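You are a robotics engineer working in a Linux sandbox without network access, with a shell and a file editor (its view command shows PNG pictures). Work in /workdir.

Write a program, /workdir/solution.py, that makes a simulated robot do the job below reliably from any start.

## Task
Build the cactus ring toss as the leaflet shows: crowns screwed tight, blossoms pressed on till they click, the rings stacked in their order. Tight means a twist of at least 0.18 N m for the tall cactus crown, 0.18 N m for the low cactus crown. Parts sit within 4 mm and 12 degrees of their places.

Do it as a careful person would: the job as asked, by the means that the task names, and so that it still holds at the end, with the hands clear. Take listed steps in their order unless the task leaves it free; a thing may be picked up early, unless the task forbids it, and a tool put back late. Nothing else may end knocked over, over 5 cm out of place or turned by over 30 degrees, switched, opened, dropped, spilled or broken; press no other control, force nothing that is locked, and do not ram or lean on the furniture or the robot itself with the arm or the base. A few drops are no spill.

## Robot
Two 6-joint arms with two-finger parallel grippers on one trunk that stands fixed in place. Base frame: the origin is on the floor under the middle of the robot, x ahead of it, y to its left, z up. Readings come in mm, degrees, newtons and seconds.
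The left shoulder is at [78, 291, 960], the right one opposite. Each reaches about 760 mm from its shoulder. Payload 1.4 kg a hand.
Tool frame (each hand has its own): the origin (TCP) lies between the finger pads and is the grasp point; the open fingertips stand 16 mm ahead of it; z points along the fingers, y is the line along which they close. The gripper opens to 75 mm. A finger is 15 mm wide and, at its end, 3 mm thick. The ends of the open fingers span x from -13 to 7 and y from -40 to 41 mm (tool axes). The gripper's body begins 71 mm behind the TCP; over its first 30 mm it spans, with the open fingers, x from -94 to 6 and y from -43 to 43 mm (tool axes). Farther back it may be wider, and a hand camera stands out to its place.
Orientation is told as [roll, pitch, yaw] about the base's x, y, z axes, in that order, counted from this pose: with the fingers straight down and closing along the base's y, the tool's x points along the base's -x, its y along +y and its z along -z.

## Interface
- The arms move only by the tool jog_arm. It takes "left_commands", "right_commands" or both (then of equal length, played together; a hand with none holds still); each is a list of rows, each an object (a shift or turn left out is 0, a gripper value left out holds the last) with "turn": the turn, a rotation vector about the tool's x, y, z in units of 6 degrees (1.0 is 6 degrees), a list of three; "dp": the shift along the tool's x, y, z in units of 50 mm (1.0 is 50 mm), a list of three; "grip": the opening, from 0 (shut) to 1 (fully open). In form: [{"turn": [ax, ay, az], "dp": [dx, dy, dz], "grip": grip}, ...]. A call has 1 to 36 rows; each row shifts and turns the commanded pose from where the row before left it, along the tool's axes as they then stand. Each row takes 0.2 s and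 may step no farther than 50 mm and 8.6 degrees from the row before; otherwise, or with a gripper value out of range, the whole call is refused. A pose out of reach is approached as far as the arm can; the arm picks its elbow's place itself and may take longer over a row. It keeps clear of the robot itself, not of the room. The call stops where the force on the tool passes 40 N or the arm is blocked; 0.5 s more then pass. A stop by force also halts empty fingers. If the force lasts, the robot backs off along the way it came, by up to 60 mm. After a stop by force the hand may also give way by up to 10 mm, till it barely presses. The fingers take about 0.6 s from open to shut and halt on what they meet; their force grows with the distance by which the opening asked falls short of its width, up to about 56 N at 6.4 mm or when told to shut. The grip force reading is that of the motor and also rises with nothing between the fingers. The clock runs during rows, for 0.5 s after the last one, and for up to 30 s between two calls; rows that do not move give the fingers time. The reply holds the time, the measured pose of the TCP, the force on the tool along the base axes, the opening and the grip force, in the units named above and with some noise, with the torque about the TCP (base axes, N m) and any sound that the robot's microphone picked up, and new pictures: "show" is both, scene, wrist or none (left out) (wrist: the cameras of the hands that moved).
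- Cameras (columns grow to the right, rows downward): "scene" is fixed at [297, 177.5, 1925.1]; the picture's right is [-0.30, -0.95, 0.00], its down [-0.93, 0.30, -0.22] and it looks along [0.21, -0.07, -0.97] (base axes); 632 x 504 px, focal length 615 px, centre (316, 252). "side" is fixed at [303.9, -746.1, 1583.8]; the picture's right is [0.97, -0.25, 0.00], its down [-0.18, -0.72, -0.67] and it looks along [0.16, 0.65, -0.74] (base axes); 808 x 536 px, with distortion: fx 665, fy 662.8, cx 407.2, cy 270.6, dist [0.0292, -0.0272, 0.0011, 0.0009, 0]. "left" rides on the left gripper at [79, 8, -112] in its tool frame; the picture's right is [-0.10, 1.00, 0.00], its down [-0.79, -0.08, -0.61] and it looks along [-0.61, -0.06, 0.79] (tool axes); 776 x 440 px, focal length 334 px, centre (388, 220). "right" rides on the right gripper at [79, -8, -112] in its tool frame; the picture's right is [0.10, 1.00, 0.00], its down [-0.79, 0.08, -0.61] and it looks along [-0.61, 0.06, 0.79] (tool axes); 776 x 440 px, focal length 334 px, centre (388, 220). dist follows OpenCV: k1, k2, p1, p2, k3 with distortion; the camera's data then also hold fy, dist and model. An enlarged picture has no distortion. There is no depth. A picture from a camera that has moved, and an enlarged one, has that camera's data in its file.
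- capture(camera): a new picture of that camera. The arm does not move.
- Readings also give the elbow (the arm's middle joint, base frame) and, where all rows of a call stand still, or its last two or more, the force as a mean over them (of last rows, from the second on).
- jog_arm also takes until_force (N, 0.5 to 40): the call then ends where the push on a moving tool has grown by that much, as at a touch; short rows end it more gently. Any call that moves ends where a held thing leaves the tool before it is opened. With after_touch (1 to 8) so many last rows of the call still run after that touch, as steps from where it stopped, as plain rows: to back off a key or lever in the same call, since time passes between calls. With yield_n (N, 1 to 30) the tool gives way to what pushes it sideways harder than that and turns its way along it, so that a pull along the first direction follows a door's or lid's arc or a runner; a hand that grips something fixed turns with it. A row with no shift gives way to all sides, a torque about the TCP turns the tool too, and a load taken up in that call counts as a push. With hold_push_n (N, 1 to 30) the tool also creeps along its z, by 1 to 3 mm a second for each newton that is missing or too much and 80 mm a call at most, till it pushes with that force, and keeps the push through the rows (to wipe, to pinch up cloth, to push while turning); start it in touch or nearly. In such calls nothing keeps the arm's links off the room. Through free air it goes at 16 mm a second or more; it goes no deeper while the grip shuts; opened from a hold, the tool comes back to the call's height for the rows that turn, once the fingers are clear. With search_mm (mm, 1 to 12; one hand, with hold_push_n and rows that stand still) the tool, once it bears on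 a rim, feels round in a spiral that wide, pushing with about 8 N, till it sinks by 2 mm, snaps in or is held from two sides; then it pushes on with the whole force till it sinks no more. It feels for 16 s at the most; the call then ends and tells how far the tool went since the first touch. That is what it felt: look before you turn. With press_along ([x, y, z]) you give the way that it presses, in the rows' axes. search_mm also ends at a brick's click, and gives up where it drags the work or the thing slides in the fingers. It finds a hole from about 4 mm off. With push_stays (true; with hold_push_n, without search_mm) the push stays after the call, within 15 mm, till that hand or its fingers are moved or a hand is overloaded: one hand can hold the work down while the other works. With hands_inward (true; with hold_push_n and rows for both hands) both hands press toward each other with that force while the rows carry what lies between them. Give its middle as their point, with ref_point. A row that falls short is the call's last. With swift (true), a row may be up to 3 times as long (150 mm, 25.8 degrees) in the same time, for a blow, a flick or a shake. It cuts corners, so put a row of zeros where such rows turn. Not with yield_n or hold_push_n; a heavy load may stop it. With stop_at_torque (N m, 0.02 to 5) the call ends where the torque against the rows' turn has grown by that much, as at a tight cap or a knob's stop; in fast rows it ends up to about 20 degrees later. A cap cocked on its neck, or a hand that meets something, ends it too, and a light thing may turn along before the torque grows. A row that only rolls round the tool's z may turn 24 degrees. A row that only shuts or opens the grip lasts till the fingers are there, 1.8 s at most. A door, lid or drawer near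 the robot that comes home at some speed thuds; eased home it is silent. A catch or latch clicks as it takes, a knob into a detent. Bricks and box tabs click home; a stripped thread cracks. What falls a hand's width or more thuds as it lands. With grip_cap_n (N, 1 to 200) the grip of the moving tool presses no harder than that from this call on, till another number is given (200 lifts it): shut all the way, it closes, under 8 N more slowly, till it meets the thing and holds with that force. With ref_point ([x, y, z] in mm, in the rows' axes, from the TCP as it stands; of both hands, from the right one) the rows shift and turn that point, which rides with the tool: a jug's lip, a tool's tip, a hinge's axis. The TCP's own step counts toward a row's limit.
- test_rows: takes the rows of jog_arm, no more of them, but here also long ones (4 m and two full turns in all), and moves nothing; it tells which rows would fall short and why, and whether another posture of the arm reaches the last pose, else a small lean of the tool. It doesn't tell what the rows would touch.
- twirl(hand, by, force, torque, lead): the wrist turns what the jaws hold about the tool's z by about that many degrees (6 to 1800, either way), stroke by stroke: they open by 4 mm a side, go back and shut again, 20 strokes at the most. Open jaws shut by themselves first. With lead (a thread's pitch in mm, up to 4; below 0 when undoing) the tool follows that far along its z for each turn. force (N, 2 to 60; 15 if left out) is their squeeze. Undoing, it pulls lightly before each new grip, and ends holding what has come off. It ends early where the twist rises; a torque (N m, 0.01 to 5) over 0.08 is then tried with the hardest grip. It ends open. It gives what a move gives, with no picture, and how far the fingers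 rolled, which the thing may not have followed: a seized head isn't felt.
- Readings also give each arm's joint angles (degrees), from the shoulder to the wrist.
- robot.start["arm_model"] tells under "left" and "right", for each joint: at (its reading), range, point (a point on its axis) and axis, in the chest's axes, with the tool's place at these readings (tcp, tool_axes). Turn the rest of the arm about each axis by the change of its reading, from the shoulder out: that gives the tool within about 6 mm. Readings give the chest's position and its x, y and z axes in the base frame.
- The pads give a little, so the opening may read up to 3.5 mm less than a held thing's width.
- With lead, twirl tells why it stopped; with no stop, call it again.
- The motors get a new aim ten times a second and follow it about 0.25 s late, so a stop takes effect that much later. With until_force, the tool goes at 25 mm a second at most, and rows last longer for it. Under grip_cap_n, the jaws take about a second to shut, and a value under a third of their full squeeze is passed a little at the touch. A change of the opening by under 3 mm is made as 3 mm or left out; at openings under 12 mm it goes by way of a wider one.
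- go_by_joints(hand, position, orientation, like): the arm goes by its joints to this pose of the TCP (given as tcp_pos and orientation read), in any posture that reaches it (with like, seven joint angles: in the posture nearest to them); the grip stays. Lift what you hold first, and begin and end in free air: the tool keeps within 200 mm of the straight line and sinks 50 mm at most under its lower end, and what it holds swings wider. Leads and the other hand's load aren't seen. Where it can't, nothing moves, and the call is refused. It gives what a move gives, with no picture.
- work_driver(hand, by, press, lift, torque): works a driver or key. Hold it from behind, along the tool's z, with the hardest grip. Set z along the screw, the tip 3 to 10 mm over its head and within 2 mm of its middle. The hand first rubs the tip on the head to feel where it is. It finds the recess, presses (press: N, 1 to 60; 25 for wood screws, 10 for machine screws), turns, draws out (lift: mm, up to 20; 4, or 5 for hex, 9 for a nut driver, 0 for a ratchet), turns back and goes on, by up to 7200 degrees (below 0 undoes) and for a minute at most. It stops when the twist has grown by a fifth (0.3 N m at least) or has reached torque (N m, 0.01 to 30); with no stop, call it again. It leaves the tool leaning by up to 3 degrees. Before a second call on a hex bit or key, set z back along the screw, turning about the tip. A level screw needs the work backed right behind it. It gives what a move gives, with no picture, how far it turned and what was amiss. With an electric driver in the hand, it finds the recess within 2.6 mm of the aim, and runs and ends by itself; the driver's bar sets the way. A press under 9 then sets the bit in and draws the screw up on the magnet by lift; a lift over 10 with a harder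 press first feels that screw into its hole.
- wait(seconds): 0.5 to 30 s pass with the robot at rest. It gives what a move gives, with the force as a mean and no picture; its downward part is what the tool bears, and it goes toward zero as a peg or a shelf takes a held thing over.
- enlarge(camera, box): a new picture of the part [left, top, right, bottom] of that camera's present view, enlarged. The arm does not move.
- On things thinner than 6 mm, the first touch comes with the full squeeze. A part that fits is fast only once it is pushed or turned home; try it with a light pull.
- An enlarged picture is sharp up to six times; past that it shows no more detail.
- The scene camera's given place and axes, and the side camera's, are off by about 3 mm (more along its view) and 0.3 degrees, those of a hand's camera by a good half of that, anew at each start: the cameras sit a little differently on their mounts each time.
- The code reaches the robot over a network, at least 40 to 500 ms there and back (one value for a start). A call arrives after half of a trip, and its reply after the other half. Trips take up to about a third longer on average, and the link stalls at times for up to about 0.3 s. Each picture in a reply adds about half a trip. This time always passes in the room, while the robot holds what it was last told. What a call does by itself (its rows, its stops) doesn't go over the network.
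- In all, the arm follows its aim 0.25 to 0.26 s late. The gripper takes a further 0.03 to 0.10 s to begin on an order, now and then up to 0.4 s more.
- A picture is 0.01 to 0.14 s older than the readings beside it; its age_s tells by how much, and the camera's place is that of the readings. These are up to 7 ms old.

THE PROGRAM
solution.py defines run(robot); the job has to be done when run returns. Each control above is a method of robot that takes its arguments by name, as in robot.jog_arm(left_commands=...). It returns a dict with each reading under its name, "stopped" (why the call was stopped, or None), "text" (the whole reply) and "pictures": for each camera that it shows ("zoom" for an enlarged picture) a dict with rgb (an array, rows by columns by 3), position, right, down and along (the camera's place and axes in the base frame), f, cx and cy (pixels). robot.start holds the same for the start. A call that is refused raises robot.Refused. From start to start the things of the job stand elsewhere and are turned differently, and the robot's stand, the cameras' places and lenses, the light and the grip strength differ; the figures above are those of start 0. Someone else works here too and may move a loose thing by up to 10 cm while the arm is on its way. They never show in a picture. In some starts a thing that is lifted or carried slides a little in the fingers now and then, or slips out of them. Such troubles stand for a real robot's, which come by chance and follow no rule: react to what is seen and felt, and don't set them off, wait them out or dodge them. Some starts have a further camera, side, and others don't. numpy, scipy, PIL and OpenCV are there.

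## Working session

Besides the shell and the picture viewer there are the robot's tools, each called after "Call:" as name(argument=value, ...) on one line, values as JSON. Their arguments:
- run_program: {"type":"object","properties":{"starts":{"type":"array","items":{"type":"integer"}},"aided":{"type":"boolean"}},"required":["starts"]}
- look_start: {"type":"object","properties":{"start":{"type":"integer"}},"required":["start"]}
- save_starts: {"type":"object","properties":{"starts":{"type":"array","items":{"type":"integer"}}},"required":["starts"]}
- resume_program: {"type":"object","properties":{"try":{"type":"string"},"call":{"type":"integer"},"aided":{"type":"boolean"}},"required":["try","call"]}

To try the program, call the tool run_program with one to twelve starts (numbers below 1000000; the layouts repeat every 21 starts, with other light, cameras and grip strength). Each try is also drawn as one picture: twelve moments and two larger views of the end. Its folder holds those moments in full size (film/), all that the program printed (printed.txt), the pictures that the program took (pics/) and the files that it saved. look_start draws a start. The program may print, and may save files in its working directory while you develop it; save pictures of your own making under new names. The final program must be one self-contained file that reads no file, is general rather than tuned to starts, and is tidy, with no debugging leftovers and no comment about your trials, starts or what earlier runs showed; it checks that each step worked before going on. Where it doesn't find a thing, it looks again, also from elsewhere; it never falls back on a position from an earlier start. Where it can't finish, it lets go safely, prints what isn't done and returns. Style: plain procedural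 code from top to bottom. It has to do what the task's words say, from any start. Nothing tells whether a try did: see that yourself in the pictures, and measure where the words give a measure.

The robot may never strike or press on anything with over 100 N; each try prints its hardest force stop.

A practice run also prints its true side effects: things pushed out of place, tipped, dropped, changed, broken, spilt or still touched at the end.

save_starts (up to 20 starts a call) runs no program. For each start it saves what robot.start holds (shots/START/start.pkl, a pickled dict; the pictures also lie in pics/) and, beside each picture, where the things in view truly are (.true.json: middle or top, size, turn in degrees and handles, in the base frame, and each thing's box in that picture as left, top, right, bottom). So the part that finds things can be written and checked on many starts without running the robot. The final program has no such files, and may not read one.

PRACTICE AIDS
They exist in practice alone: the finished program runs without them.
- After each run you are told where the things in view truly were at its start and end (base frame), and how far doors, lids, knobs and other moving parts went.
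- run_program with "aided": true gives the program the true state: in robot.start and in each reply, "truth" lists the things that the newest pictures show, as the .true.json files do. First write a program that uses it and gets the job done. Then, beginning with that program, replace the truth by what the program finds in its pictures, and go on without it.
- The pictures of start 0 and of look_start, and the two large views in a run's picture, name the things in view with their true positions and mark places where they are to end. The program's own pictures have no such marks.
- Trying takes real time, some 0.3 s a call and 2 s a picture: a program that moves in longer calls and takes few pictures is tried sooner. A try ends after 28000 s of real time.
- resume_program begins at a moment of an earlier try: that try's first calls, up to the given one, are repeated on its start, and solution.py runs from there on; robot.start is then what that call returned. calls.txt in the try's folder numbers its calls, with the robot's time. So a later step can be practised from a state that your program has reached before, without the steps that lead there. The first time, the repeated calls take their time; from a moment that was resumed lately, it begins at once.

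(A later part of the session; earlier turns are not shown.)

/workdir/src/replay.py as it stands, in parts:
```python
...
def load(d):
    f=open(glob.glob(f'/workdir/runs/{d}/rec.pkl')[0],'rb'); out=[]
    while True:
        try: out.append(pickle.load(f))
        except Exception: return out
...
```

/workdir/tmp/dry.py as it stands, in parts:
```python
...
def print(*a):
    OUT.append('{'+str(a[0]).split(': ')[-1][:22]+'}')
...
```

```bash
cd /workdir; cat src/p6_work.py
```

```text
# ---------------------------------------------------------------- taking and leaving

PATIENCE = 7  # mishaps in one step
SQUEEZE = {'trunk': 18, 'arm': 40, 'crown': 20, 'blossom': 35, 'barrel': 20, 'ring': 12}  # N


def read_hole(views, trunk):
    """Turn a standing trunk on the map so that it matches the square hole seen in its top."""
    x, y = np.meshgrid(np.arange(-13, 13.1, 0.5), np.arange(-13, 13.1, 0.5), indexing='ij')
    top = placed(trunk.T, np.stack([x, y, 0 * x + trunk.kind.height], -1))
    total = 0j
    for view in views:
        if np.mean(seen_labels(view, top) == GREEN) > 0.85 and unit(view.eye.T[:3, 3] - top[0, 0])[2] > 0.45:
            shade = cv2.GaussianBlur(sample(view.rgb[..., 1].astype(np.float32), pixels(view, top)), (0, 0), 1.5)
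            edges = (np.gradient(shade, axis=0) + 1j * np.gradient(shade, axis=1))[span(x, y) < 10.5]
            total += np.sum(edges ** 4 / (np.abs(edges) ** 2 + 1e-6))
    step = np.degrees(np.angle(total)) / 4
    trunk.T, trunk.expected = trunk.T @ turn(Z, step), trunk.expected @ turn(Z, step)
    return step


def take(way, above):
    """Look at the part from close by, grip it and lift it."""
    arm, part = way.arm, way.part
    arm.gape = gape(way.width)
    set_fingers(arm, arm.gape)
    travel(arm, joints_for(arm, backed(part.T @ way.grip)))
    view = hand_view(arm)
    fit(above + [view], with_landmarks([part]), focus=middle_of(part))
    if agreement([view], part)[0] < 0.45:
        world.things.remove(part)
        raise Trouble('the %s is not where it was' % part.kind.name)
    trust_eye(arm, view)
    T = part.T @ way.grip
    arm.escape = tool_at(arm, arm.goal)
    glide(arm, backed(T, 0.45), 40)
    glide(arm, T, 20)
    settle(arm)
    set_fingers(arm, 0, grip_cap_n=SQUEEZE[family(part.kind)])
    if not -6 < arm.opening - way.width < 4:
        world.things.remove(part)
        raise Trouble('the fingers did not close on the %s' % part.kind.name)
    arm.held, arm.grasp, arm.width = part, inverse(way.grip), way.width
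    arm.escape = raised(T, way.rise)
    glide(arm, arm.escape, 40)
    arm.escape = None


def held_pose(arm):
    return tool_at(arm, arm.q) @ arm.grasp


def sight(arm, focus, watcher=None):
    """Measure how the held part lies in the fingers, and where it stands to the board."""
    part = arm.held
    views = [hand_view(arm)] + ([hand_view(watcher, focus)] if watcher else [])
    eye = views[0].eye
    part.carrier, part.seat, part.play = eye, inverse(arm.mount) @ arm.grasp, IN_HAND
    part.T = eye.T @ part.seat
    fit(views, with_landmarks([part] + assembly() * bool(watcher)), focus=focus)
    part.carrier = None
    trust_eye(arm, views[0])
    arm.grasp = arm.mount @ inverse(eye.T) @ part.T
    if agreement(views, part)[0] < 0.4:
        raise Trouble('the %s is not seen in the fingers as it should be' % part.kind.name)
    return views


def let_go(arm):
    """Open the fingers and draw them back to where the camera sees what they held."""
    if arm.held:
        arm.held.T = held_pose(arm)
    arm.held, arm.escape = None, backed(tool_at(arm, arm.q))
    set_fingers(arm, arm.gape)
    glide(arm, arm.escape, 35)
    arm.escape = None


def set_down(arm, place):
    """Stand or lay the held part on the table in this pose."""
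    part = arm.held
    travel(arm, joints_for(arm, raised(place, 45) @ inverse(arm.grasp)))
    try:
        sight(arm, held_pose(arm)[:3, 3])
    except Trouble:
        pass
    arm.escape, arm.gape = tool_at(arm, arm.goal), gape(arm.width)
    glide(arm, raised(place, 8) @ inverse(arm.grasp), 35)
    glide(arm, raised(place, -1.5) @ inverse(arm.grasp), 12)
    let_go(arm)
    part.T, part.expected, part.play = place.copy(), place.copy(), RESTING


def set_aside(arm):
    """Put the held part down wherever that is easiest."""
    part = arm.held
    places = np.concatenate(stages(part.kind) + [np.zeros((0, 4, 4))])
    tools = places @ inverse(arm.grasp)
    costs = strain(arm, tools) + 5 * tools[:, 2, 1] ** 2 + norm(tools[:, :3, 3] - held_pose(arm)[:3, 3], axis=1) / 300
    best = np.argsort(costs)[:min(60, np.sum(costs < np.inf))]
    if len(best):
        costs = costs[best] + crowding(arm, part, *passage(tools[best], np.full(len(best), arm.width), 45, False))
    if not len(best) or costs.min() == np.inf:
        raise Trouble('no place to put the %s down' % part.kind.name)
    set_down(arm, places[best[costs.argmin()]])


def recover():
    """After a mishap, get both hands clear and empty."""
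    for arm in world.arms:
        if arm.held and arm.opening < arm.width - 7:
            world.things.remove(arm.held)
            arm.held = None
        if not arm.held and arm.opening < arm.gape - 3:
            set_fingers(arm, arm.gape)
        if arm.escape is not None:
            escape, arm.escape = arm.escape, None
            glide(arm, escape, 30)
    for arm in world.arms:
        if arm.held:
            park(other(arm))
            set_aside(arm)


# ---------------------------------------------------------------- putting parts on

def post_watcher(arm, target, poses):
    """Bring the other hand's camera to see the target from the side, clear of the arm in all these poses."""
    own = bearing(target - (poses[0] @ arm.mount)[:3, 3])
    across = bearing(target - other(arm).base[:3, 3])
    for yaw in sorted((own + 75, own - 75), key=lambda a: abs(wrapped(a - across))):
        if aim_camera(other(arm), target, yaw, 68, 280, joints_for(arm, np.array(poses))):
            return other(arm)
    raise Trouble('no place to watch from')


def on_post(step, height, spin):
    """The pose of a part on the step's post at this height, going by whatever it has to pass over there."""
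    T = world.board.T @ shift([step.post, 0, height]) @ turn(Z, spin)
    for thing in assembly()[1:]:
        top = placed(thing.T, np.array([[0, 0, thing.kind.height]]))[0]
        if family(thing.kind) in ('crown', 'barrel') and norm((top - T[:3, 3])[:2]) < 8:
            T[:2, 3] = top[:2]
    return T


def lower(arm, place, stride=4):
    """Lower the held part straight to this pose, a little at a time. Tells whether nothing held it up."""
    height = (tool_at(arm, arm.goal) @ arm.grasp)[2, 3] - place[2, 3]
    for left in np.linspace(height, 0, int(abs(height) / stride) + 2)[1:]:
        glide(arm, raised(place, left) @ inverse(arm.grasp), 2.5 * stride)
        if held_pose(arm)[2, 3] - place[2, 3] - left > 4:
            return False
    return True


def feel_round(arm, place, wiggle):
    """Slide the held part round on a rim, ever wider and leaning on it lightly, till it sinks."""
    phase = np.linspace(0, 2, 25)[1:]
    for lap in range(0, 10, 2):
        size = 0.1 * (lap + phase)
        poses = shift(heading(360 * phase) * (0.8 + 4.2 * size[:, None])) @ place
        poses = poses @ turn(Z, wiggle * np.sqrt(size) * np.sin(3 * np.pi * phase))
        lean = np.outer(np.minimum(0.5 + 8 * size, 2), bear_down(arm, 1))
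        play(arm, rows_along(arm, joints_along(arm, poses @ inverse(arm.grasp)), lean))
        if held_pose(arm)[2, 3] < place[2, 3] - 4:
            break
    glide(arm, raised(place, held_pose(arm)[2, 3] - place[2, 3]) @ inverse(arm.grasp), 10)


def bear_down(arm, force):
    """What must be added to the joints' commands for the tool to press down with that force."""
    heights = tool_at(arm, arm.goal + np.vstack([np.eye(6), -np.eye(6)]) / 2)[:, 2, 3]
    return -force * np.degrees(heights[:6] - heights[6:]) / 1000 / STIFFNESS


def press_home(arm):
    """Press the held part straight down, harder each time, till it is heard to snap on."""
    swell = np.r_[np.arange(1, 11), 10, 10, 10, np.arange(9, -1, -1)] / 10
    for force in range(15, 34, 3):
        play(arm, rows_along(arm, [arm.goal] * len(swell), np.outer(swell, bear_down(arm, force))))
        if any(sound in world.reply['text'] for sound in ('snap', 'click')):
            return True
    return False


def check_seat(step, part, spin, views):
    """See whether the part that was let go sits in its place, and enter it on the map as it is."""
    def tried(rise):
        thing = new_thing(part.kind, on_post(step, step.height + rise, spin), ON_POST)
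        fit(views, [thing], (3, 1.5, 0.8, 0.5), eyes=False)
        thing.score = agreement(views, thing)[0]
        return thing

    world.things.remove(part)
    fit(views, with_landmarks(assembly()) + [new_thing(part.kind, on_post(step, step.height, spin), ON_POST)],
        focus=on_post(step, step.height, spin)[:3, 3])
    slack = 4 * (family(part.kind) == 'crown')
    found = tried(slack)
    if found.score < 0.7:
        found = max([found] + [tried(rise) for rise in range(8, step.entry - step.height + 8, 8)], key=merit)
    if found.score < 0.45:
        raise Trouble('the %s did not stay on' % part.kind.name)
    world.things.append(found)
    height = local(world.board.T, found.T[:3, 3])[2]
    if height > step.height + slack + 2.5:
        raise Trouble('the %s is not down in its place' % part.kind.name)
    found.carrier, found.play = world.board, MOUNTED
    found.seat = shift([step.post, 0, step.height + slack]) @ turn(Z, spin)
    step.part = found


def put_on(arm, step, place):
    """Line the held part up over its post, lower it, let go and check its seat."""
    part, name = arm.held, family(step.kind)
    relative = inverse(world.board.T) @ place
    spin, release = bearing(relative[:3, 0]), relative[2, 3]
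    square = name in ('trunk', 'arm')
    last_rim = step.entry - STUD * square

    def tool_for(height):
        return on_post(step, height, spin) @ inverse(arm.grasp)

    def measure():
        views = sight(arm, on_post(step, step.entry - 7 * square, spin)[:3, 3], watcher)
        if max(agreement([view], world.board, 0.002)[0] for view in views) < 0.3:
            raise Trouble('the board is not where it was')
        arm.escape = tool_for(step.entry + HOVER)
        return part.T[2, 3] - world.board.T[2, 3]

    mouth = on_post(step, step.entry, spin)[:3, 3]
    travel(arm, joints_for(arm, tool_for(step.entry + HOVER)))
    watcher = post_watcher(arm, mouth, [tool_for(step.entry), tool_for(step.entry + HOVER), tool_for(release),
                                        backed(tool_for(release))])
    measure()
    glide(arm, tool_for(step.entry + 6), 15)
    foot = measure()
    for attempt in range(6):
        rim = step.entry if foot > step.entry - 4 else last_rim
        glide(arm, tool_for(rim + 2.5), 10)
        settle(arm, 0.8)
        if attempt % 3:
            feel_round(arm, on_post(step, rim - 0.5, spin), 9 * square)
        lower(arm, on_post(step, max(last_rim - 10, release - 1), spin))
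        foot = measure()
        if foot < last_rim - (2 if name == 'blossom' else 3.5):
            break
    else:
        raise Trouble('the %s does not go on' % part.kind.name)
    if name == 'blossom':
        glide(arm, tool_for(foot), 10)
        arm.held, arm.escape = None, backed(tool_at(arm, arm.q))
        press_home(arm)
    elif foot > release + 4:
        lower(arm, on_post(step, release, spin), 15)
    arm.gape = gape(arm.width, True)
    let_go(arm)
    seat = on_post(step, step.height, spin)[:3, 3]
    check_seat(step, part, spin, [hand_view(arm), hand_view(watcher, (seat + mouth) / 2)])


# ---------------------------------------------------------------- screwing

def plan_strokes(crown):
    """The arm, and its first pose and sweep, for turning a crown clockwise in strokes as long as may be."""
    yaws, holds = np.arange(100, -101, -5), (22, 34) if crown.kind.height > 50 else (16,)
    best = None
    for arm in world.arms:
        for hold, tilt in zip(*combinations(holds, np.arange(36, 91, 6))):
            tools = tool(crown.T[:3, 3] + [0, 0, hold], yaws, tilt) @ shift([0.6, 0, -4])
            costs = strain(arm, tools)
            fine = np.flatnonzero(costs < 3)
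            if len(fine) < 4:
                continue
            q = joints_for(arm, np.concatenate([tools[fine], backed(tools[fine])]))
            free = clearance(arm, q, 43.0, [t for t in world.things if t is not crown], enough=10.0)
            costs[fine[np.minimum(free, leeway(arm, q) + 3).reshape(2, -1).min(0) < 6]] = np.inf
            for first, count in zip(*combinations(fine, np.arange(4, 20))):
                run = costs[first:first + count]
                cost = 5 / (count - 1) * 4 + run.max() + tilt / 60
                if len(run) == count and run.max() < 3 and (best is None or cost < best.cost):
                    best = Record(cost=cost, arm=arm, grip=inverse(crown.T) @ tools[first], sweep=5.0 * (count - 1))
    if best is None:
        raise Trouble('the %s can not be reached for turning' % crown.kind.name)
    return best


def stroke(arm, start, centre, sweep, squeeze, pace):
    """Grip, turn clockwise about the centre, let go and swing back. Gives the twist felt at the end, in N m."""
    shares = eased(int(sweep / pace) + 2)
    poses = raised(swung(start, centre, -sweep * shares), -1.5 * shares)
    set_fingers(arm, 0, grip_cap_n=squeeze)
    if not 28 < arm.opening < 38:
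        raise Trouble('the fingers did not close on the crown')
    play(arm, rows_along(arm, joints_along(arm, poses)))
    twist = world.reply[arm.name + '_ft_torque'][2]
    set_fingers(arm, arm.gape)
    play(arm, rows_along(arm, joints_along(arm, np.vstack([poses[-2::-1], start[None]]))))
    return twist


def screw_tight(step):
    """Turn a crown that sits on its stud till it is down, then tighten it."""
    crown = step.part
    way = plan_strokes(crown)
    arm, grip = way.arm, way.grip
    arm.gape = 43.0
    set_fingers(arm, arm.gape)
    start = crown.T @ grip
    travel(arm, joints_for(arm, backed(start)))
    ends = [swung(start, crown.T[:3, 3], -way.sweep * share) for share in (0.5, 0, 1)]
    watcher = post_watcher(arm, middle_of(crown), ends + [backed(start)])
    yaw = bearing(crown.T[:3, 0])

    def aim():
        views = [hand_view(arm), hand_view(watcher, middle_of(crown))]
        crown.play = np.array([0.5, 0.5, 3, 0.7, 0.7, 2])
        fit(views, with_landmarks(assembly()), focus=middle_of(crown))
        if agreement(views, crown)[0] < 0.4:
            raise Trouble('the %s is not where it was' % crown.kind.name)
        trust_eye(arm, views[0])
        centre = placed(crown.T, np.array([[0, 0, 20.0]]))[0] - [0, 0, 20]
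        T = shift(centre) @ turn(Z, yaw) @ grip
        arm.escape = backed(T)
        glide(arm, T, 25)
        return T, centre

    twists, turned = [], 0
    while not (turned > 400 and twists[-1] > np.median(twists) + 0.1) and turned < 1500:
        if len(twists) % 5 == 0:
            start, centre = aim()
        twists.append(stroke(arm, start, centre, way.sweep, 16, 6))
        turned += way.sweep
    for squeeze in (24, 28, 34, 40):
        start, centre = aim()
        if stroke(arm, start, centre, 12, squeeze, 2) > np.median(twists) + 0.24:
            crown.seat[2, 3], crown.play, step.done = step.height, MOUNTED, True
            break
    let_go(arm)
    if not step.done:
        raise Trouble('the %s is not tight yet' % crown.kind.name)


# ---------------------------------------------------------------- the job

def candidates(what, above):
    """The loose parts of this kind; where the scene camera shows none, the hands look for them."""
    if not any(t.kind is what for t in loose_parts()):
        views = [view for arm in world.arms for view in look_about(arm)]
        fit(views, with_landmarks([]))
        discover(above + views, [what.colour])
    parts = [t for t in loose_parts() if t.kind is what]
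    if not parts:
        raise Trouble('no %s is to be seen' % what.name)
    return parts


def advance(step):
    """Make the next move of a step, from a fresh look at the table."""
    above = survey()
    if step.part:
        return screw_tight(step)
    parts = candidates(step.kind, above)
    for part in parts:
        look_closer(above, middle_of(part))
        if family(part.kind) == 'trunk' and part.T[2, 2] > 0.95:
            fit(above, with_landmarks([part]), (2, 1, 0.5), eyes=False)
            read_hole(above, part)
    way = plan(step, parts)
    if way is None:
        raise Trouble('no way to take the %s to its place' % step.kind.name)
    take(way, above)
    if way.final:
        put_on(way.arm, step, way.to)
        step.done = family(step.kind) != 'crown'
    else:
        set_down(way.arm, way.to)


def carry_out(step):
    """Work at a step till it is done; after a mishap, clear up and go on from how things then stand."""
    world.mishaps, upset = 0, False
    for _ in range(20):
        try:
            if upset:
                recover()
            upset = False
            advance(step)
        except (Trouble, world.robot.Refused) as trouble:
            print('%s: %s' % (step.kind.name, trouble))
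            world.mishaps, upset = world.mishaps + 1, True
        if step.done or world.mishaps > PATIENCE:
            return


def run(robot):
    set_up(robot)
    steps = leaflet_steps()
    get_bearings()
    for step in steps:
        carry_out(step)
        if not step.done:
            break
    for arm in world.arms:
        park(arm)
```

```bash
cd /workdir; cat tmp/dry.py; cat src/hooks.py; cat src/dev.py; cat src/t_part.py; cat src/t_resume.py; cat tmp/top.py; cat tmp/rep.py; ls maps runs
```

```text
# kinematic dry run: perfect arms, no pictures.  usage: dry.py [-v] layouts...
import os,glob
exec(open('tmp/pl.py').read().split("if __name__")[0])
VERB='-v' in sys.argv
H=open('src/hooks.py').read(); exec(H[:H.index('def _fit_after')])
_print=print
ROWS=[0,0]
def play(arm,rows,**o):
    ROWS[0]+=len(rows); ROWS[1]+=1+len(rows)//36; arm.q=arm.goal
    if 'grip' in rows[0]:
        arm.opening=rows[0]['grip']*75 or WIDTH[0]
    world.reply={'text':'click',arm.name+'_ft_torque':[0,0,TW[0]],'t':0}
WIDTH=[33]; TW=[0]
def hand_view(arm,point=None): return Record(eye=posed(tool_at(arm,arm.q)@arm.mount,FIXED),camera=arm.name)
def scene_view(p=None): return Record()
def fit(*a,**k): pass
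def agreement(*a): return 1.,1.
def look_closer(*a): pass
def read_hole(*a): return 0
def trust_eye(*a): pass
_sg=sight
def sight(arm,f,w=None):
    r=_sg(arm,f,w); arm.held.T=held_pose(arm); return r
def follow_board(v): pass
def discover(*a): pass
def blobs(*a): return []
OUT=[]
def _t(w,ab):
    WIDTH[0]=w.width; OUT.append('%s%.0f'%(w.arm.name[0],np.degrees(np.arccos(-(w.part.T@w.grip)[2,2])))+('/%.0f'%np.degrees(np.arccos(-(w.to@w.grip)[2,2]))+('v%.0f'%(w.to[2,3]-world.table-STEP.height) if w.to[2,3]-world.table-STEP.height>4 else '') if w.final else '>'))
wrap('take',_t)
def _s(arm,start,centre,sweep,sq,pace):
    WIDTH[0]=33; STEP.tot=getattr(STEP,'tot',0)+sweep; TW[0]=.4*(STEP.tot>1080)
wrap('stroke',_s)
wrap('plan_strokes',after=lambda r,c:OUT.append('[%s%.0f,%.0f]'%(r.arm.name[0],np.degrees(np.arccos(-(c.T@r.grip)[2,2])),r.sweep)))
def print(*a):
    OUT.append('{'+str(a[0]).split(': ')[-1][:22]+'}')
if os.path.exists('tmp/dryhook.py'): exec(open('tmp/dryhook.py').read())
PATIENCE=2
def setup(s):
    f=sorted(glob.glob('maps/%d_*.pkl'%s))
    setw(s); world.robot.Refused=KeyError
    if f: load_world(f[-1],world.robot)
    for a in world.arms: a.calibrated=True; a.q=a.goal
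    return bool(f)
if __name__=='__main__':
  for s in [int(a) for a in sys.argv[1:] if a.isdigit()]:
    real=setup(s); t0=time.time(); OUT.clear(); ROWS[:]=0,0
    for k,STEP in enumerate(leaflet_steps()):
        OUT.append(' %d:'%k); carry_out(STEP)
        if not STEP.done:
            OUT.append('FAIL')
            for a in world.arms: a.held=a.escape=None
            if not STEP.part:
                part=[t for t in loose_parts() if t.kind is STEP.kind][0]; part.seat=shift([STEP.post,0,STEP.height])@turn(Z,STEP.turns[0]); part.T=world.board.T@part.seat; part.carrier=world.board
    _print(s,'*'*real,'%.0f'%world.board.T[0,3],''.join(OUT),'| sim %.0fs cpu %.0fs'%(ROWS[0]*.2+ROWS[1]*.9,time.time()-t0),flush=True)
# dev hooks: logging, overlays, world snapshots
import pickle as _pk, os as _os, io as _io
SUMMARY=[]; QUIET=False
def START(): return int(_os.getcwd().split('start')[-1].split('_')[0])
class _P(_pk.Pickler):
    def persistent_id(s,o):
        if o is world.robot: return ('robot',)
        if isinstance(o,Record) and 'solid' in o.__dict__: return ('kind',o.name) if 'name' in o.__dict__ else ('box',float(o.half[1]))
        if isinstance(o,Record) and 'labels' in o.__dict__: return ('none',)
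        if isinstance(o,np.ndarray):
            for n in ('FIXED','RESTING','LEVEL','LEANING','MOUNTED'):
                if o is globals()[n]: return ('g',n)
    def reducer_override(s,o):
        if isinstance(o,Record): return (dict,(),None,None,iter([('__r',1)]+list(o.__dict__.items())))
        return NotImplemented
def save_world(f,extra=None):
    d={k:v for k,v in world.__dict__.items() if k!='reply'}; d['t']=world.reply['t']
    _P(open(f,'wb')).dump((d,extra))
def load_world(f,robot):
    class U(_pk.Unpickler):
        def persistent_load(s,p):
            if p[0]=='robot': return robot
            if p[0]=='kind': return KINDS[p[1]]
            if p[0]=='g': return globals()[p[1]]
            if p[0]=='box': return Record(solid=lambda a,b,c,h=p[1]:box_distance(a-.15*c-110,b,c-150,[114,h,150]),middle=np.array([130,0,150]),half=np.array([140,p[1],150]))
    memo={}
    def conv(o):
        if isinstance(o,dict):
            if id(o) in memo: return memo[id(o)]
            if '__r' in o:
                r=memo[id(o)]=Record(); r.__dict__.update({k:conv(v) for k,v in o.items() if k!='__r'}); return r
            return {k:conv(v) for k,v in o.items()}
        if isinstance(o,(list,tuple)): return type(o)(conv(v) for v in o)
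        return o
    raw=U(open(f,'rb')).load(); d,extra=conv(raw); world.__dict__.update(d); world.reply={'t':d['t']}
    return extra
def crop(v,c,things,size=300,mm=150):
    xy=pixels(v,c[None])[0]; k=size/(mm*v.f/norm(c-v.eye.T[:3,3])); M=np.array([[k,0,size/2-k*xy[0]],[0,k,size/2-k*xy[1]]])
    w=Record(**v.__dict__); w.rgb=cv2.warpAffine(v.rgb,M,(size,size)); w.f=v.f*k; w.centre=k*v.centre+M[:,2]
    return draw(w,[t for t in things if norm(middle_of(t)-c)<mm/2+t.kind.radius])
def tyt(T): return 'y%.0f t%.0f s%.0f'%(bearing(T[:3,2]),np.degrees(np.arccos(-T[2,2])),np.degrees(np.arcsin(T[2,1])))
def wrap(name,before=None,after=None):
    f=globals()[name]
    def g(*a,**k):
        if before: before(*a,**k)
        r=f(*a,**k)
        if after: after(r,*a,**k)
        return r
    globals()[name]=g
def _fit_after(r,views,things,scales=None,eyes=True,focus=None):
    if focus is not None and not QUIET:
        _os.makedirs('o',exist_ok=True); vs=[v for v in views if v is not world.overview and in_picture(v,focus)]
        _pk.dump(([(v.camera,cv2.imencode('.jpg',v.rgb,[1,95])[1],v.f,v.centre,v.eye.T) for v in vs],[(t.kind.name,t.T,t.score) for t in things],focus),open('o/%04d.pkl'%world.robot.n,'wb'))
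        print('   fit eyes',*[gap(v.eye.T,v.eye.expected) for v in views if v.camera!='scene'],things[0].kind.name,'%.2f'%agreement(views,things[0])[0])
wrap('fit',after=_fit_after)
wrap('take',lambda w,ab:print(' take',w.arm.name,w.part.kind.name,middle_of(w.part),tyt(w.part.T@w.grip),'->','GOAL' if w.final else 'stage',w.to[:3,3],tyt(w.to@w.grip),'cost %.1f'%w.cost),
     lambda r,w,ab:print('   held',w.arm.opening))
def _sb(arm,*a): arm._g=arm.grasp
wrap('sight',_sb,lambda r,arm,focus,w=None:print('   sight slip',gap(arm.grasp,arm._g),'part-board',gap(inverse(world.board.T)@arm.held.T,np.eye(4))[:3],'up',arm.held.T[:2,2]*57.3,['%.2f'%agreement([v],world.board,.002)[0] for v in r] if w else ''))
wrap('feel_round',after=lambda r,arm,place,w:print('   felt',gap(held_pose(arm),place)))
wrap('lower',after=lambda r,arm,place,wiggle=0:print('   lower to %.1f'%(place[2,3]-world.table),r,'lag',gap(held_pose(arm),place),'F',world.reply[arm.name+'_ft_force']))
wrap('check_seat',after=lambda r,step,part,spin,views:print('   seated',step.kind.name,gap(step.part.T,world.board.T@step.part.seat),'%.2f'%step.part.score))
wrap('stroke',after=lambda r,arm,start,centre,sweep,sq,pace:print('   stroke',sweep,sq,'twist',r,'board %.1f'%bearing(world.board.T[:3,0]),'z',[round(t.T[2,3]-world.table,1) for t in assembly() if 'crown' in t.kind.name]))
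wrap('plan_strokes',after=lambda r,c:print(' strokes',r.arm.name,tyt(c.T@r.grip),r.sweep))
wrap('read_hole',after=lambda r,v,t:print('   hole',middle_of(t),'%.1f'%r,'yaw %.1f'%wrapped(bearing(t.T[:3,0]),90)))
wrap('survey',after=lambda r:print(' survey',len(r),'things',len(world.things),'board',world.board and (world.board.T[:2,3],round(bearing(world.board.T[:3,0]),1)),[(t.kind.name,round(t.score,2)) for t in world.things if t.score<.8]))
wrap('press_home',after=lambda r,arm:print('   pressed',r))
def _gb(r):
    if not QUIET: save_world('w_map.pkl')
    print('BEARINGS table %.1f'%world.table,*[(a.offsets,gap(a.base,a.shoulder)) for a in world.arms])
wrap('get_bearings',after=_gb)
_ls=leaflet_steps
def leaflet_steps():
    global STEPS
    STEPS=_ls(); return STEPS
def _co(step):
    if not QUIET: save_world('w_%02d.pkl'%STEPS.index(step),(world.robot.n,STEPS))
    print('STEP',STEPS.index(step),step.kind.name)
wrap('carry_out',_co,lambda r,step:SUMMARY.append('%d%s%s'%(STEPS.index(step),'' if step.done else 'FAIL','!'*world.mishaps)))


# ---- dev recorder
import builtins as _b, pickle as _pk, os as _os, time as _time, traceback as _tb, sys as _sys, re as _re
exec(open('/workdir/src/draw.py').read()); exec(open('/workdir/src/hooks.py').read())
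_run = run
class _Rec:
    def __init__(s, robot):
        s.r = robot; s.Refused = robot.Refused; s.start = robot.start; s.f = open('rec.pkl', 'wb'); s.n = 0; s.put('start', {}, robot.start)
    def put(s, name, kw, r):
        c = dict(r)
        if c.get('pictures'):
            c['pictures'] = {k: {**p, 'rgb': cv2.imencode('.png', p['rgb'], [cv2.IMWRITE_PNG_COMPRESSION, 1])[1]} for k, p in c['pictures'].items()}
        _pk.dump((name, kw, c), s.f); s.f.flush()
    def __getattr__(s, name):
        def call(**kw):
            s.n += 1
            try: r = getattr(s.r, name)(**kw)
            except s.Refused as e:
                s.put(name, kw, {'refused': str(e)}); raise
            s.put(name, kw, r)
            odd = [l for l in r['text'].split('\n') if not _re.match(r'(t:|left_|right_|chest|left joints|right joints|taken|enlarged)', l)]
            odd = [l for l in odd if not l.startswith('stops so')]
            if odd and name == 'jog_arm': print('  SAYS', odd)
            return r
        return call
def print(*a):
    with open('log.txt', 'a') as f: _b.print('[%d t%.0f c%.0f]' % (world.robot.n, world.reply['t'], _time.process_time()), *a, file=f)
def run(robot):
    np.set_printoptions(precision=1, suppress=True, linewidth=200)
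    try: _run(_Rec(robot))
    except Exception:
        print(_tb.format_exc()); _b.print(_tb.format_exc()[-300:])
    print('END', ' '.join(SUMMARY))
    _b.print(open('log.txt').read().strip().split('\n')[-1][:300])


def run(robot):
    set_up(robot)
    steps = leaflet_steps()
    get_bearings()
    for k in {3: [0, 1, 2, 3, 4, 5], 14: [0, 1, 2, 3, 4, 5], 15: [0, 1, 2, 3, 4, 5], 10: [6, 8]}.get(START(), range(15)):
        carry_out(steps[k])
        if not steps[k].done:
            break
    for arm in world.arms:
        park(arm)
PATIENCE = 2


def run(robot):
    import json, sys, shutil, glob
    sys.path.insert(0, '/workdir/src'); import replay as rp
    cfg = json.load(open('/workdir/tmp/resume.json'))
    R = rp.Replay(cfg['dir'], cfg['call']); live = robot.r
    class Switch:
        def __getattr__(s, name): return getattr(R if R.n < R.stop else live, name)
    robot.r = Switch(); robot.start = R.start; world.robot = robot
    for f in glob.glob('/workdir/runs/%s/w_*.pkl' % cfg['dir']): shutil.copy(f, '.')
    n, steps = load_world('w_%02d.pkl' % cfg['steps'][0], robot)
    robot.f = open('rec.pkl', 'wb')
    for item in R.L[:n + 1]: _pk.dump(item, robot.f)
    R.n = robot.n = n
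    global STEPS
    STEPS = steps
    if cfg.get('hook'): exec(open('/workdir/' + cfg['hook']).read(), globals())
    for k in cfg['steps']:
        carry_out(steps[k])
        if not steps[k].done:
            break
    for arm in world.arms:
        park(arm)
PATIENCE = 2
# top view of maps
exec(open('tmp/dry.py').read().split("if __name__=='__main__':\n  for s in [")[0])
COL={GREEN:(0,160,0),WOOD:(90,160,200),LIME:(0,220,150)}
def top(x0=380,y0=650,w=400,h=330,k=.72):
    im=np.full((h,w,3),255,np.uint8); px=lambda p:np.stack([(y0-p[...,1])*k,h-(p[...,0]-x0)*k],-1).astype(int)
    for t in sorted(world.things,key=lambda t:t.kind.colour!=WOOD):
        P=placed(t.T,t.kind.skin); P=P[np.argsort(P[:,2])]
        for p,z in zip(px(P),P[:,2]): cv2.circle(im,tuple(map(int,p)),2 if t.kind.colour==WOOD else 1,tuple(int(c*min(1.4,.5+(z-world.table)/50)) for c in COL.get(t.kind.colour,(200,0,200))),-1)
    for f in world.fences: cv2.polylines(im,[px(placed(f.T,np.array([[110,-f.kind.half[1],0],[-4,-f.kind.half[1],0],[-4,f.kind.half[1],0],[110,f.kind.half[1],0]])))],False,(0,0,0))
    for a in world.arms: cv2.circle(im,tuple(map(int,px(a.base[:3,3]))),int(745*k),(0,0,255),1)
    return im
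if __name__=='__main__':
    ims=[]
    for s in map(int,sys.argv[1:]):
        setup(s); im=top(); cv2.putText(im,str(s),(4,20),0,.7,(0,0,0),2); ims.append(im)
    ims+=[0*ims[0]]*(-len(ims)%3); cv2.imwrite('tmp/a.png',np.vstack([np.hstack(ims[i:i+3]) for i in range(0,len(ims),3)]))
def edit(f,*pairs):
    s=open('/workdir/src/'+f).read()
    for a,b in zip(pairs[::2],pairs[1::2]):
        assert s.count(a)==1,(s.count(a),a); s=s.replace(a,b)
    open('/workdir/src/'+f,'w').write(s)
def swap(f,name,new):
    import re
    s=open('/workdir/src/'+f).read(); a=s.index('def '+name+'('); m=re.search(r'\n\n\n',s[a:]); b=a+m.start()+1 if m else len(s)
    open('/workdir/src/'+f,'w').write(s[:a]+new.lstrip('\n')+s[b:])
maps:
0_017.pkl
10_019.pkl
10_022.pkl
14_017.pkl
14_022.pkl
15_017.pkl
15_022.pkl
16_019.pkl
17_017.pkl
1_019.pkl
3_019.pkl
3_022.pkl
4_019.pkl
5_019.pkl
6_017.pkl

runs:
002_start1
003_start1
004_start16
004_start9
005_start14
005_start15
005_start19
005_start2
005_start5
005_start8
006_start1
007_start1
008_start1
008_start10
008_start3
009_start1
009_start10
009_start3
010_start1
011_start1
011_start10
011_start3
012_start1
012_start10
012_start3
013_start1
014_start1
015_start1
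016_start10
017_start0
017_start14
017_start15
017_start16
017_start17
017_start2
017_start3
017_start4
017_start5
017_start6
018_start3
019_start1
019_start10
019_start16
019_start3
019_start4
019_start5
020_start10
020_start3
020_start4
021_start4
022_start10
022_start14
022_start15
022_start3
023_start10
```

```bash
cd /workdir; cat tmp/resume.json; cat $(python -c "import json;print(json.load(open('tmp/resume.json'))['hook'])"); tail -42 runs/023_start10/log.txt | cut -c1-170; cat tmp/lg.sh; cat tmp/pl.py | head -40
```

```text
{"dir":"022_start10","call":169,"steps":[6],"hook":"tmp/h_screw.py"}
_stroke=stroke
def stroke(arm,start,centre,sweep,squeeze,pace):
    if world.robot.n<169: return _stroke(arm,start,centre,sweep,squeeze,pace)
    for k in range(9):
        shares = eased(int(sweep / 3) + 2)
        poses = raised(swung(start, centre, -sweep * shares), -0.5 * shares)
        set_fingers(arm, 0, grip_cap_n=40)
        t0=world.reply[arm.name+'_ft_torque']; stop=None
        try: play(arm, rows_along(arm, joints_along(arm, poses)),stop_at_torque=0.22)
        except Trouble as e: stop=str(e)
        T=tool_at(arm,arm.q); r=world.reply
        print('  EXP turned',gap(T,start),t0,r[arm.name+'_ft_torque'],r[arm.name+'_ft_force'],r[arm.name+'_opening'],stop)
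        set_fingers(arm, arm.gape)
        done=-gap(T,start)[5]
        back=swung(start,centre,-done*(1-eased(int(done/7)+2)))
        play(arm, rows_along(arm, joints_along(arm, back)))
        views=[hand_view(arm),hand_view(other(arm),centre)]
        fit(views,with_landmarks(assembly()),focus=centre); trust_eye(arm,views[0]); crown=assembly()[-1]
        print('  EXP board',world.board.T[:2,3],bearing(world.board.T[:3,0]),crown.T[2,3]-world.table)
        c=placed(crown.T, np.array([[0, 0, 20.0]]))[0] - [0, 0, 20]; start=shift(c-centre)@start; centre=c; glide(arm,start,25)
        STOPS.append(stop)
        if sum(map(bool,STOPS))>2: break
    raise Exception('done')
STOPS=[]
[133 t328 c15]    fit eyes [ 0.3 -0.6  1.3  0.   0.  -0.1] [ 1.3 -0.1  2.   0.   0.  -0.1] board 0.00
[138 t343 c15]    stroke 80.0 16 twist 0.12 board -89.8 z [np.float64(142.4)]
[142 t356 c15]    stroke 80.0 16 twist 0.16 board -89.8 z [np.float64(142.4)]
[146 t368 c15]    stroke 80.0 16 twist 0.17 board -89.8 z [np.float64(142.4)]
[150 t380 c15]    stroke 80.0 16 twist 0.11 board -89.8 z [np.float64(142.4)]
[154 t393 c15]    stroke 80.0 16 twist 0.13 board -89.8 z [np.float64(142.4)]
[156 t393 c15]    fit eyes [ 0.1 -0.5  1.6 -0.   0.  -0.1] [ 1.2 -0.1  1.6  0.1  0.  -0.1] board 0.00
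[161 t408 c15]    stroke 80.0 16 twist 0.14 board -90.1 z [np.float64(140.9)]
[165 t420 c15]    stroke 80.0 16 twist 0.14 board -90.1 z [np.float64(140.9)]
[169 t432 c15]    stroke 80.0 16 twist 0.08 board -90.1 z [np.float64(140.9)]
[171 t448 c16]   SAYS ['stopped in row 13 (left hand): the torque grew by the amount asked; the commanded pose is now the measured one']
[171 t454 c16]   EXP turned [  2.7   4.1   0.1   0.1  -0.3 -32.3] [-0.14, -0.08, -0.03] [0.02, -0.03, -0.09] [-0.8, 0.6, -0.6] 32.4 stopped in row 13 (left hand): the tor
[175 t457 c16]    fit eyes [ 0.5 -0.1  1.2  0.  -0.  -0. ] [ 1.  -0.4  1.3  0.1  0.  -0.1] board 0.00
[175 t457 c16]   EXP board [525.7  13.5] -89.98451735939238 139.65665841348084
[178 t461 c16]   SAYS ['stopped in row 7 (left hand): the torque grew by the amount asked; the commanded pose is now the measured one']
[178 t464 c16]   EXP turned [ 1.3  2.5 -0.4 -0.3 -0.2 -6.8] [0.0, -0.17, 0.04] [0.02, -0.09, -0.16] [-3.6, 2.0, 0.4] 32.4 stopped in row 7 (left hand): the torque grew by
[182 t466 c17]    fit eyes [ 0.4 -0.2  0.9  0.   0.  -0. ] [ 1.1 -0.5  1.   0.1  0.  -0.1] board 0.00
[182 t466 c17]   EXP board [525.7  13.4] -90.04768541984927 139.5576843477702
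[185 t470 c17]   SAYS ['stopped in row 3 (left hand): the torque grew by the amount asked; the commanded pose is now the measured one']
[185 t471 c17]   EXP turned [ 2.2  2.9  4.8 -0.2 -0.7 -0.4] [0.06, 0.05, -0.01] [0.08, -0.06, -0.16] [-4.8, 3.7, -1.8] 32.4 stopped in row 3 (left hand): the torque grew 
[189 t474 c17]    fit eyes [ 0.3 -0.8  0.8  0.   0.1 -0.1] [ 1.  -0.6  0.9  0.1 -0.  -0.1] board 0.00
[189 t474 c17]   EXP board [526.   13.3] -89.90602659258938 139.38203130752322
[190 t476 c17] Traceback (most recent call last):
  File "solution.py", line 1935, in run
    try: _run(_Rec(robot))
         ~~~~^^^^^^^^^^^^^
  File "solution.py", line 1899, in run
    carry_out(steps[k])
    ~~~~~~~~~^^^^^^^^^^
  File "<string>", line 46, in g
  File "solution.py", line 1862, in carry_out
    advance(step)
    ~~~~~~~^^^^^^
  File "solution.py", line 1836, in advance
    return screw_tight(step)
  File "solution.py", line 1806, in screw_tight
    twists.append(stroke(arm, start, centre, way.sweep, 16, 6))
                  ~~~~~~^^^^^^^^^^^^^^^^^^^^^^^^^^^^^^^^^^^^^^
  File "<string>", line 23, in stroke
Exception: done

[190 t476 c17] END 
#!/bin/bash
# lg.sh run_start [grep-v pattern]
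sed 's/np.float64//g; s/array//g; s/  */ /g; s/\[ /[/g; s/ c[0-9]*\]/]/; s/ \]/]/g' /workdir/runs/$1/log.txt | cut -c1-${W:-190}
exec(open('tmp/loose.py').read())
W={**pickle.load(open('tmp/W0.pkl','rb')),**pickle.load(open('tmp/W1.pkl','rb'))}
def setw(s):
    st=pickle.load(open(f'shots/{s}/start.pkl','rb')); set_up(Fake(st)); T,F,half=W[s]
    world.things=[new_thing(KINDS[n],P,RESTING) for n,P in T]; world.board=[t for t in world.things if t.kind.name=='board'][0]; world.back=world.board.T[:2,3]+[70,0]
    if half<200: F=shift(world.board.T[:3,3]+[115,0,0]); half=218
    world.fences=[new_thing(Record(solid=lambda a,b,c:box_distance(a-.15*c-110,b,c-150,[114, half, 150]),middle=np.array([130,0,150]),half=np.array([140,half,150])),F,FIXED)]
    world.field=cv2.convexHull(np.vstack([placed(t.T,t.kind.sparse)[:,:2] for t in world.things]).astype('f4'))
def desc(w):
    T=w.to@w.grip; return '%s%.0f'%(w.arm.name[0],np.degrees(np.arccos(-T[2,2])))
if __name__=='__main__':
  for s in map(int,sys.argv[1:]):
    setw(s); out=[]; t0=time.time()
    for k,step in enumerate(leaflet_steps()):
        parts=[t for t in loose_parts() if t.kind is step.kind]; o=''
        for _ in range(4):
            w=plan(step,parts)
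            if w is None:
                part=parts[0]; ng=sum(len(g.cost) for g in goal_options(step)); npk=len(start_options(part).cost)
                d=min(norm((middle_of(part)-a.base[:3,3])[:2]) for a in world.arms)
                o+='NO(g%d,p%d,%.0f)'%(ng,npk,d); break
            part=w.part; o+=desc(w)
            if w.final: o+='/%.0f'%w.cost+('v%.0f'%(w.to[2,3]-720-step.height) if w.to[2,3]-720-step.height>4 else ''); break
            o+='>'; part.T=w.to; parts=[part]
        part.T=world.board.T@shift([step.post,0,step.height])@turn(Z,step.turns[0]); part.carrier=world.board; out.append(o)
    print(s,'%.0f'%world.board.T[0,3],' '.join(out[:2]),'|A',' '.join(out[2:6]),'|C',' '.join(out[6:8]),'|B',' '.join(out[8:10]),'|',' '.join(out[10:]),'%.0fs'%(time.time()-t0),flush=True)
```

```bash
cd /workdir; for d in runs/022_* runs/017_* runs/019_*; do echo $d $(stat -c '%w' $d/rec.pkl | cut -c12-19) $(stat -c '%y' $d/log.txt | cut -c12-19) $(tail -1 $d/log.txt | cut -c1-60); done
```

```text
runs/022_start10 16:41:32 17:10:51 [452 t1138 c99] END 6FAIL!!!
runs/022_start14 16:41:37 16:52:09 [181 t334 c81] END 0 1 2FAIL!!!
runs/022_start15 16:41:36 16:52:48 [172 t381 c69] END 0FAIL!!!
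runs/022_start3 16:41:37 16:52:21 [190 t378 c99] END 0 1 2FAIL!!!
runs/017_start0 13:27:25 13:32:09 [45 t100 c65] 716.9440899495519 board:0.90 rack:0.84 lowcrow
runs/017_start14 13:28:59 13:33:54 [45 t91 c63] 722.8556051483024 board:0.89 rack:0.87 lowcrow:
runs/017_start15 13:28:17 13:33:57 [44 t101 c81] 713.8327700054509 board:0.88 rack:0.77 lowcrow
runs/017_start16 13:28:18 13:34:02 [55 t109 c77] 721.3210048425343 board:0.90 rack:0.83 lowcrow
runs/017_start17 13:28:16 13:33:10 [43 t88 c61] 721.5581133346482 rack:0.86 board:0.80 tallcro:
runs/017_start2 13:27:26 13:29:04
runs/017_start3 13:28:55 13:34:04 [49 t96 c78] 729.2173739605265 board:0.85 cactusa:0.97 tallc
runs/017_start4 13:27:26 13:32:26 [44 t95 c59] 721.4448094977703 board:0.90 rack:0.86 lowcrow:
runs/017_start5 13:28:20 13:33:25 [47 t96 c65] 721.6380629340878 board:0.90 rack:0.86 tallcro:
runs/017_start6 13:27:25 13:32:59 [47 t95 c68] 716.3301700876808 board:0.90 rack:0.81 cactusa:
runs/019_start1 15:11:25 15:21:07 [198 t418 c54] END 10 11! 12FAIL!!!
runs/019_start10 15:11:22 15:21:30 [173 t407 c58] END 6FAIL!!!
runs/019_start16 15:10:37 15:18:38 [128 t295 c55] END 0FAIL!!!
runs/019_start3 15:10:37 15:18:11 [136 t279 c57] END 0FAIL!!!
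runs/019_start4 15:10:37 15:22:56 [217 t461 c51] END 7FAIL!!!
runs/019_start5 15:10:37 15:23:39 [261 t519 c69] END 10 11 12! 13FAIL!!!
```

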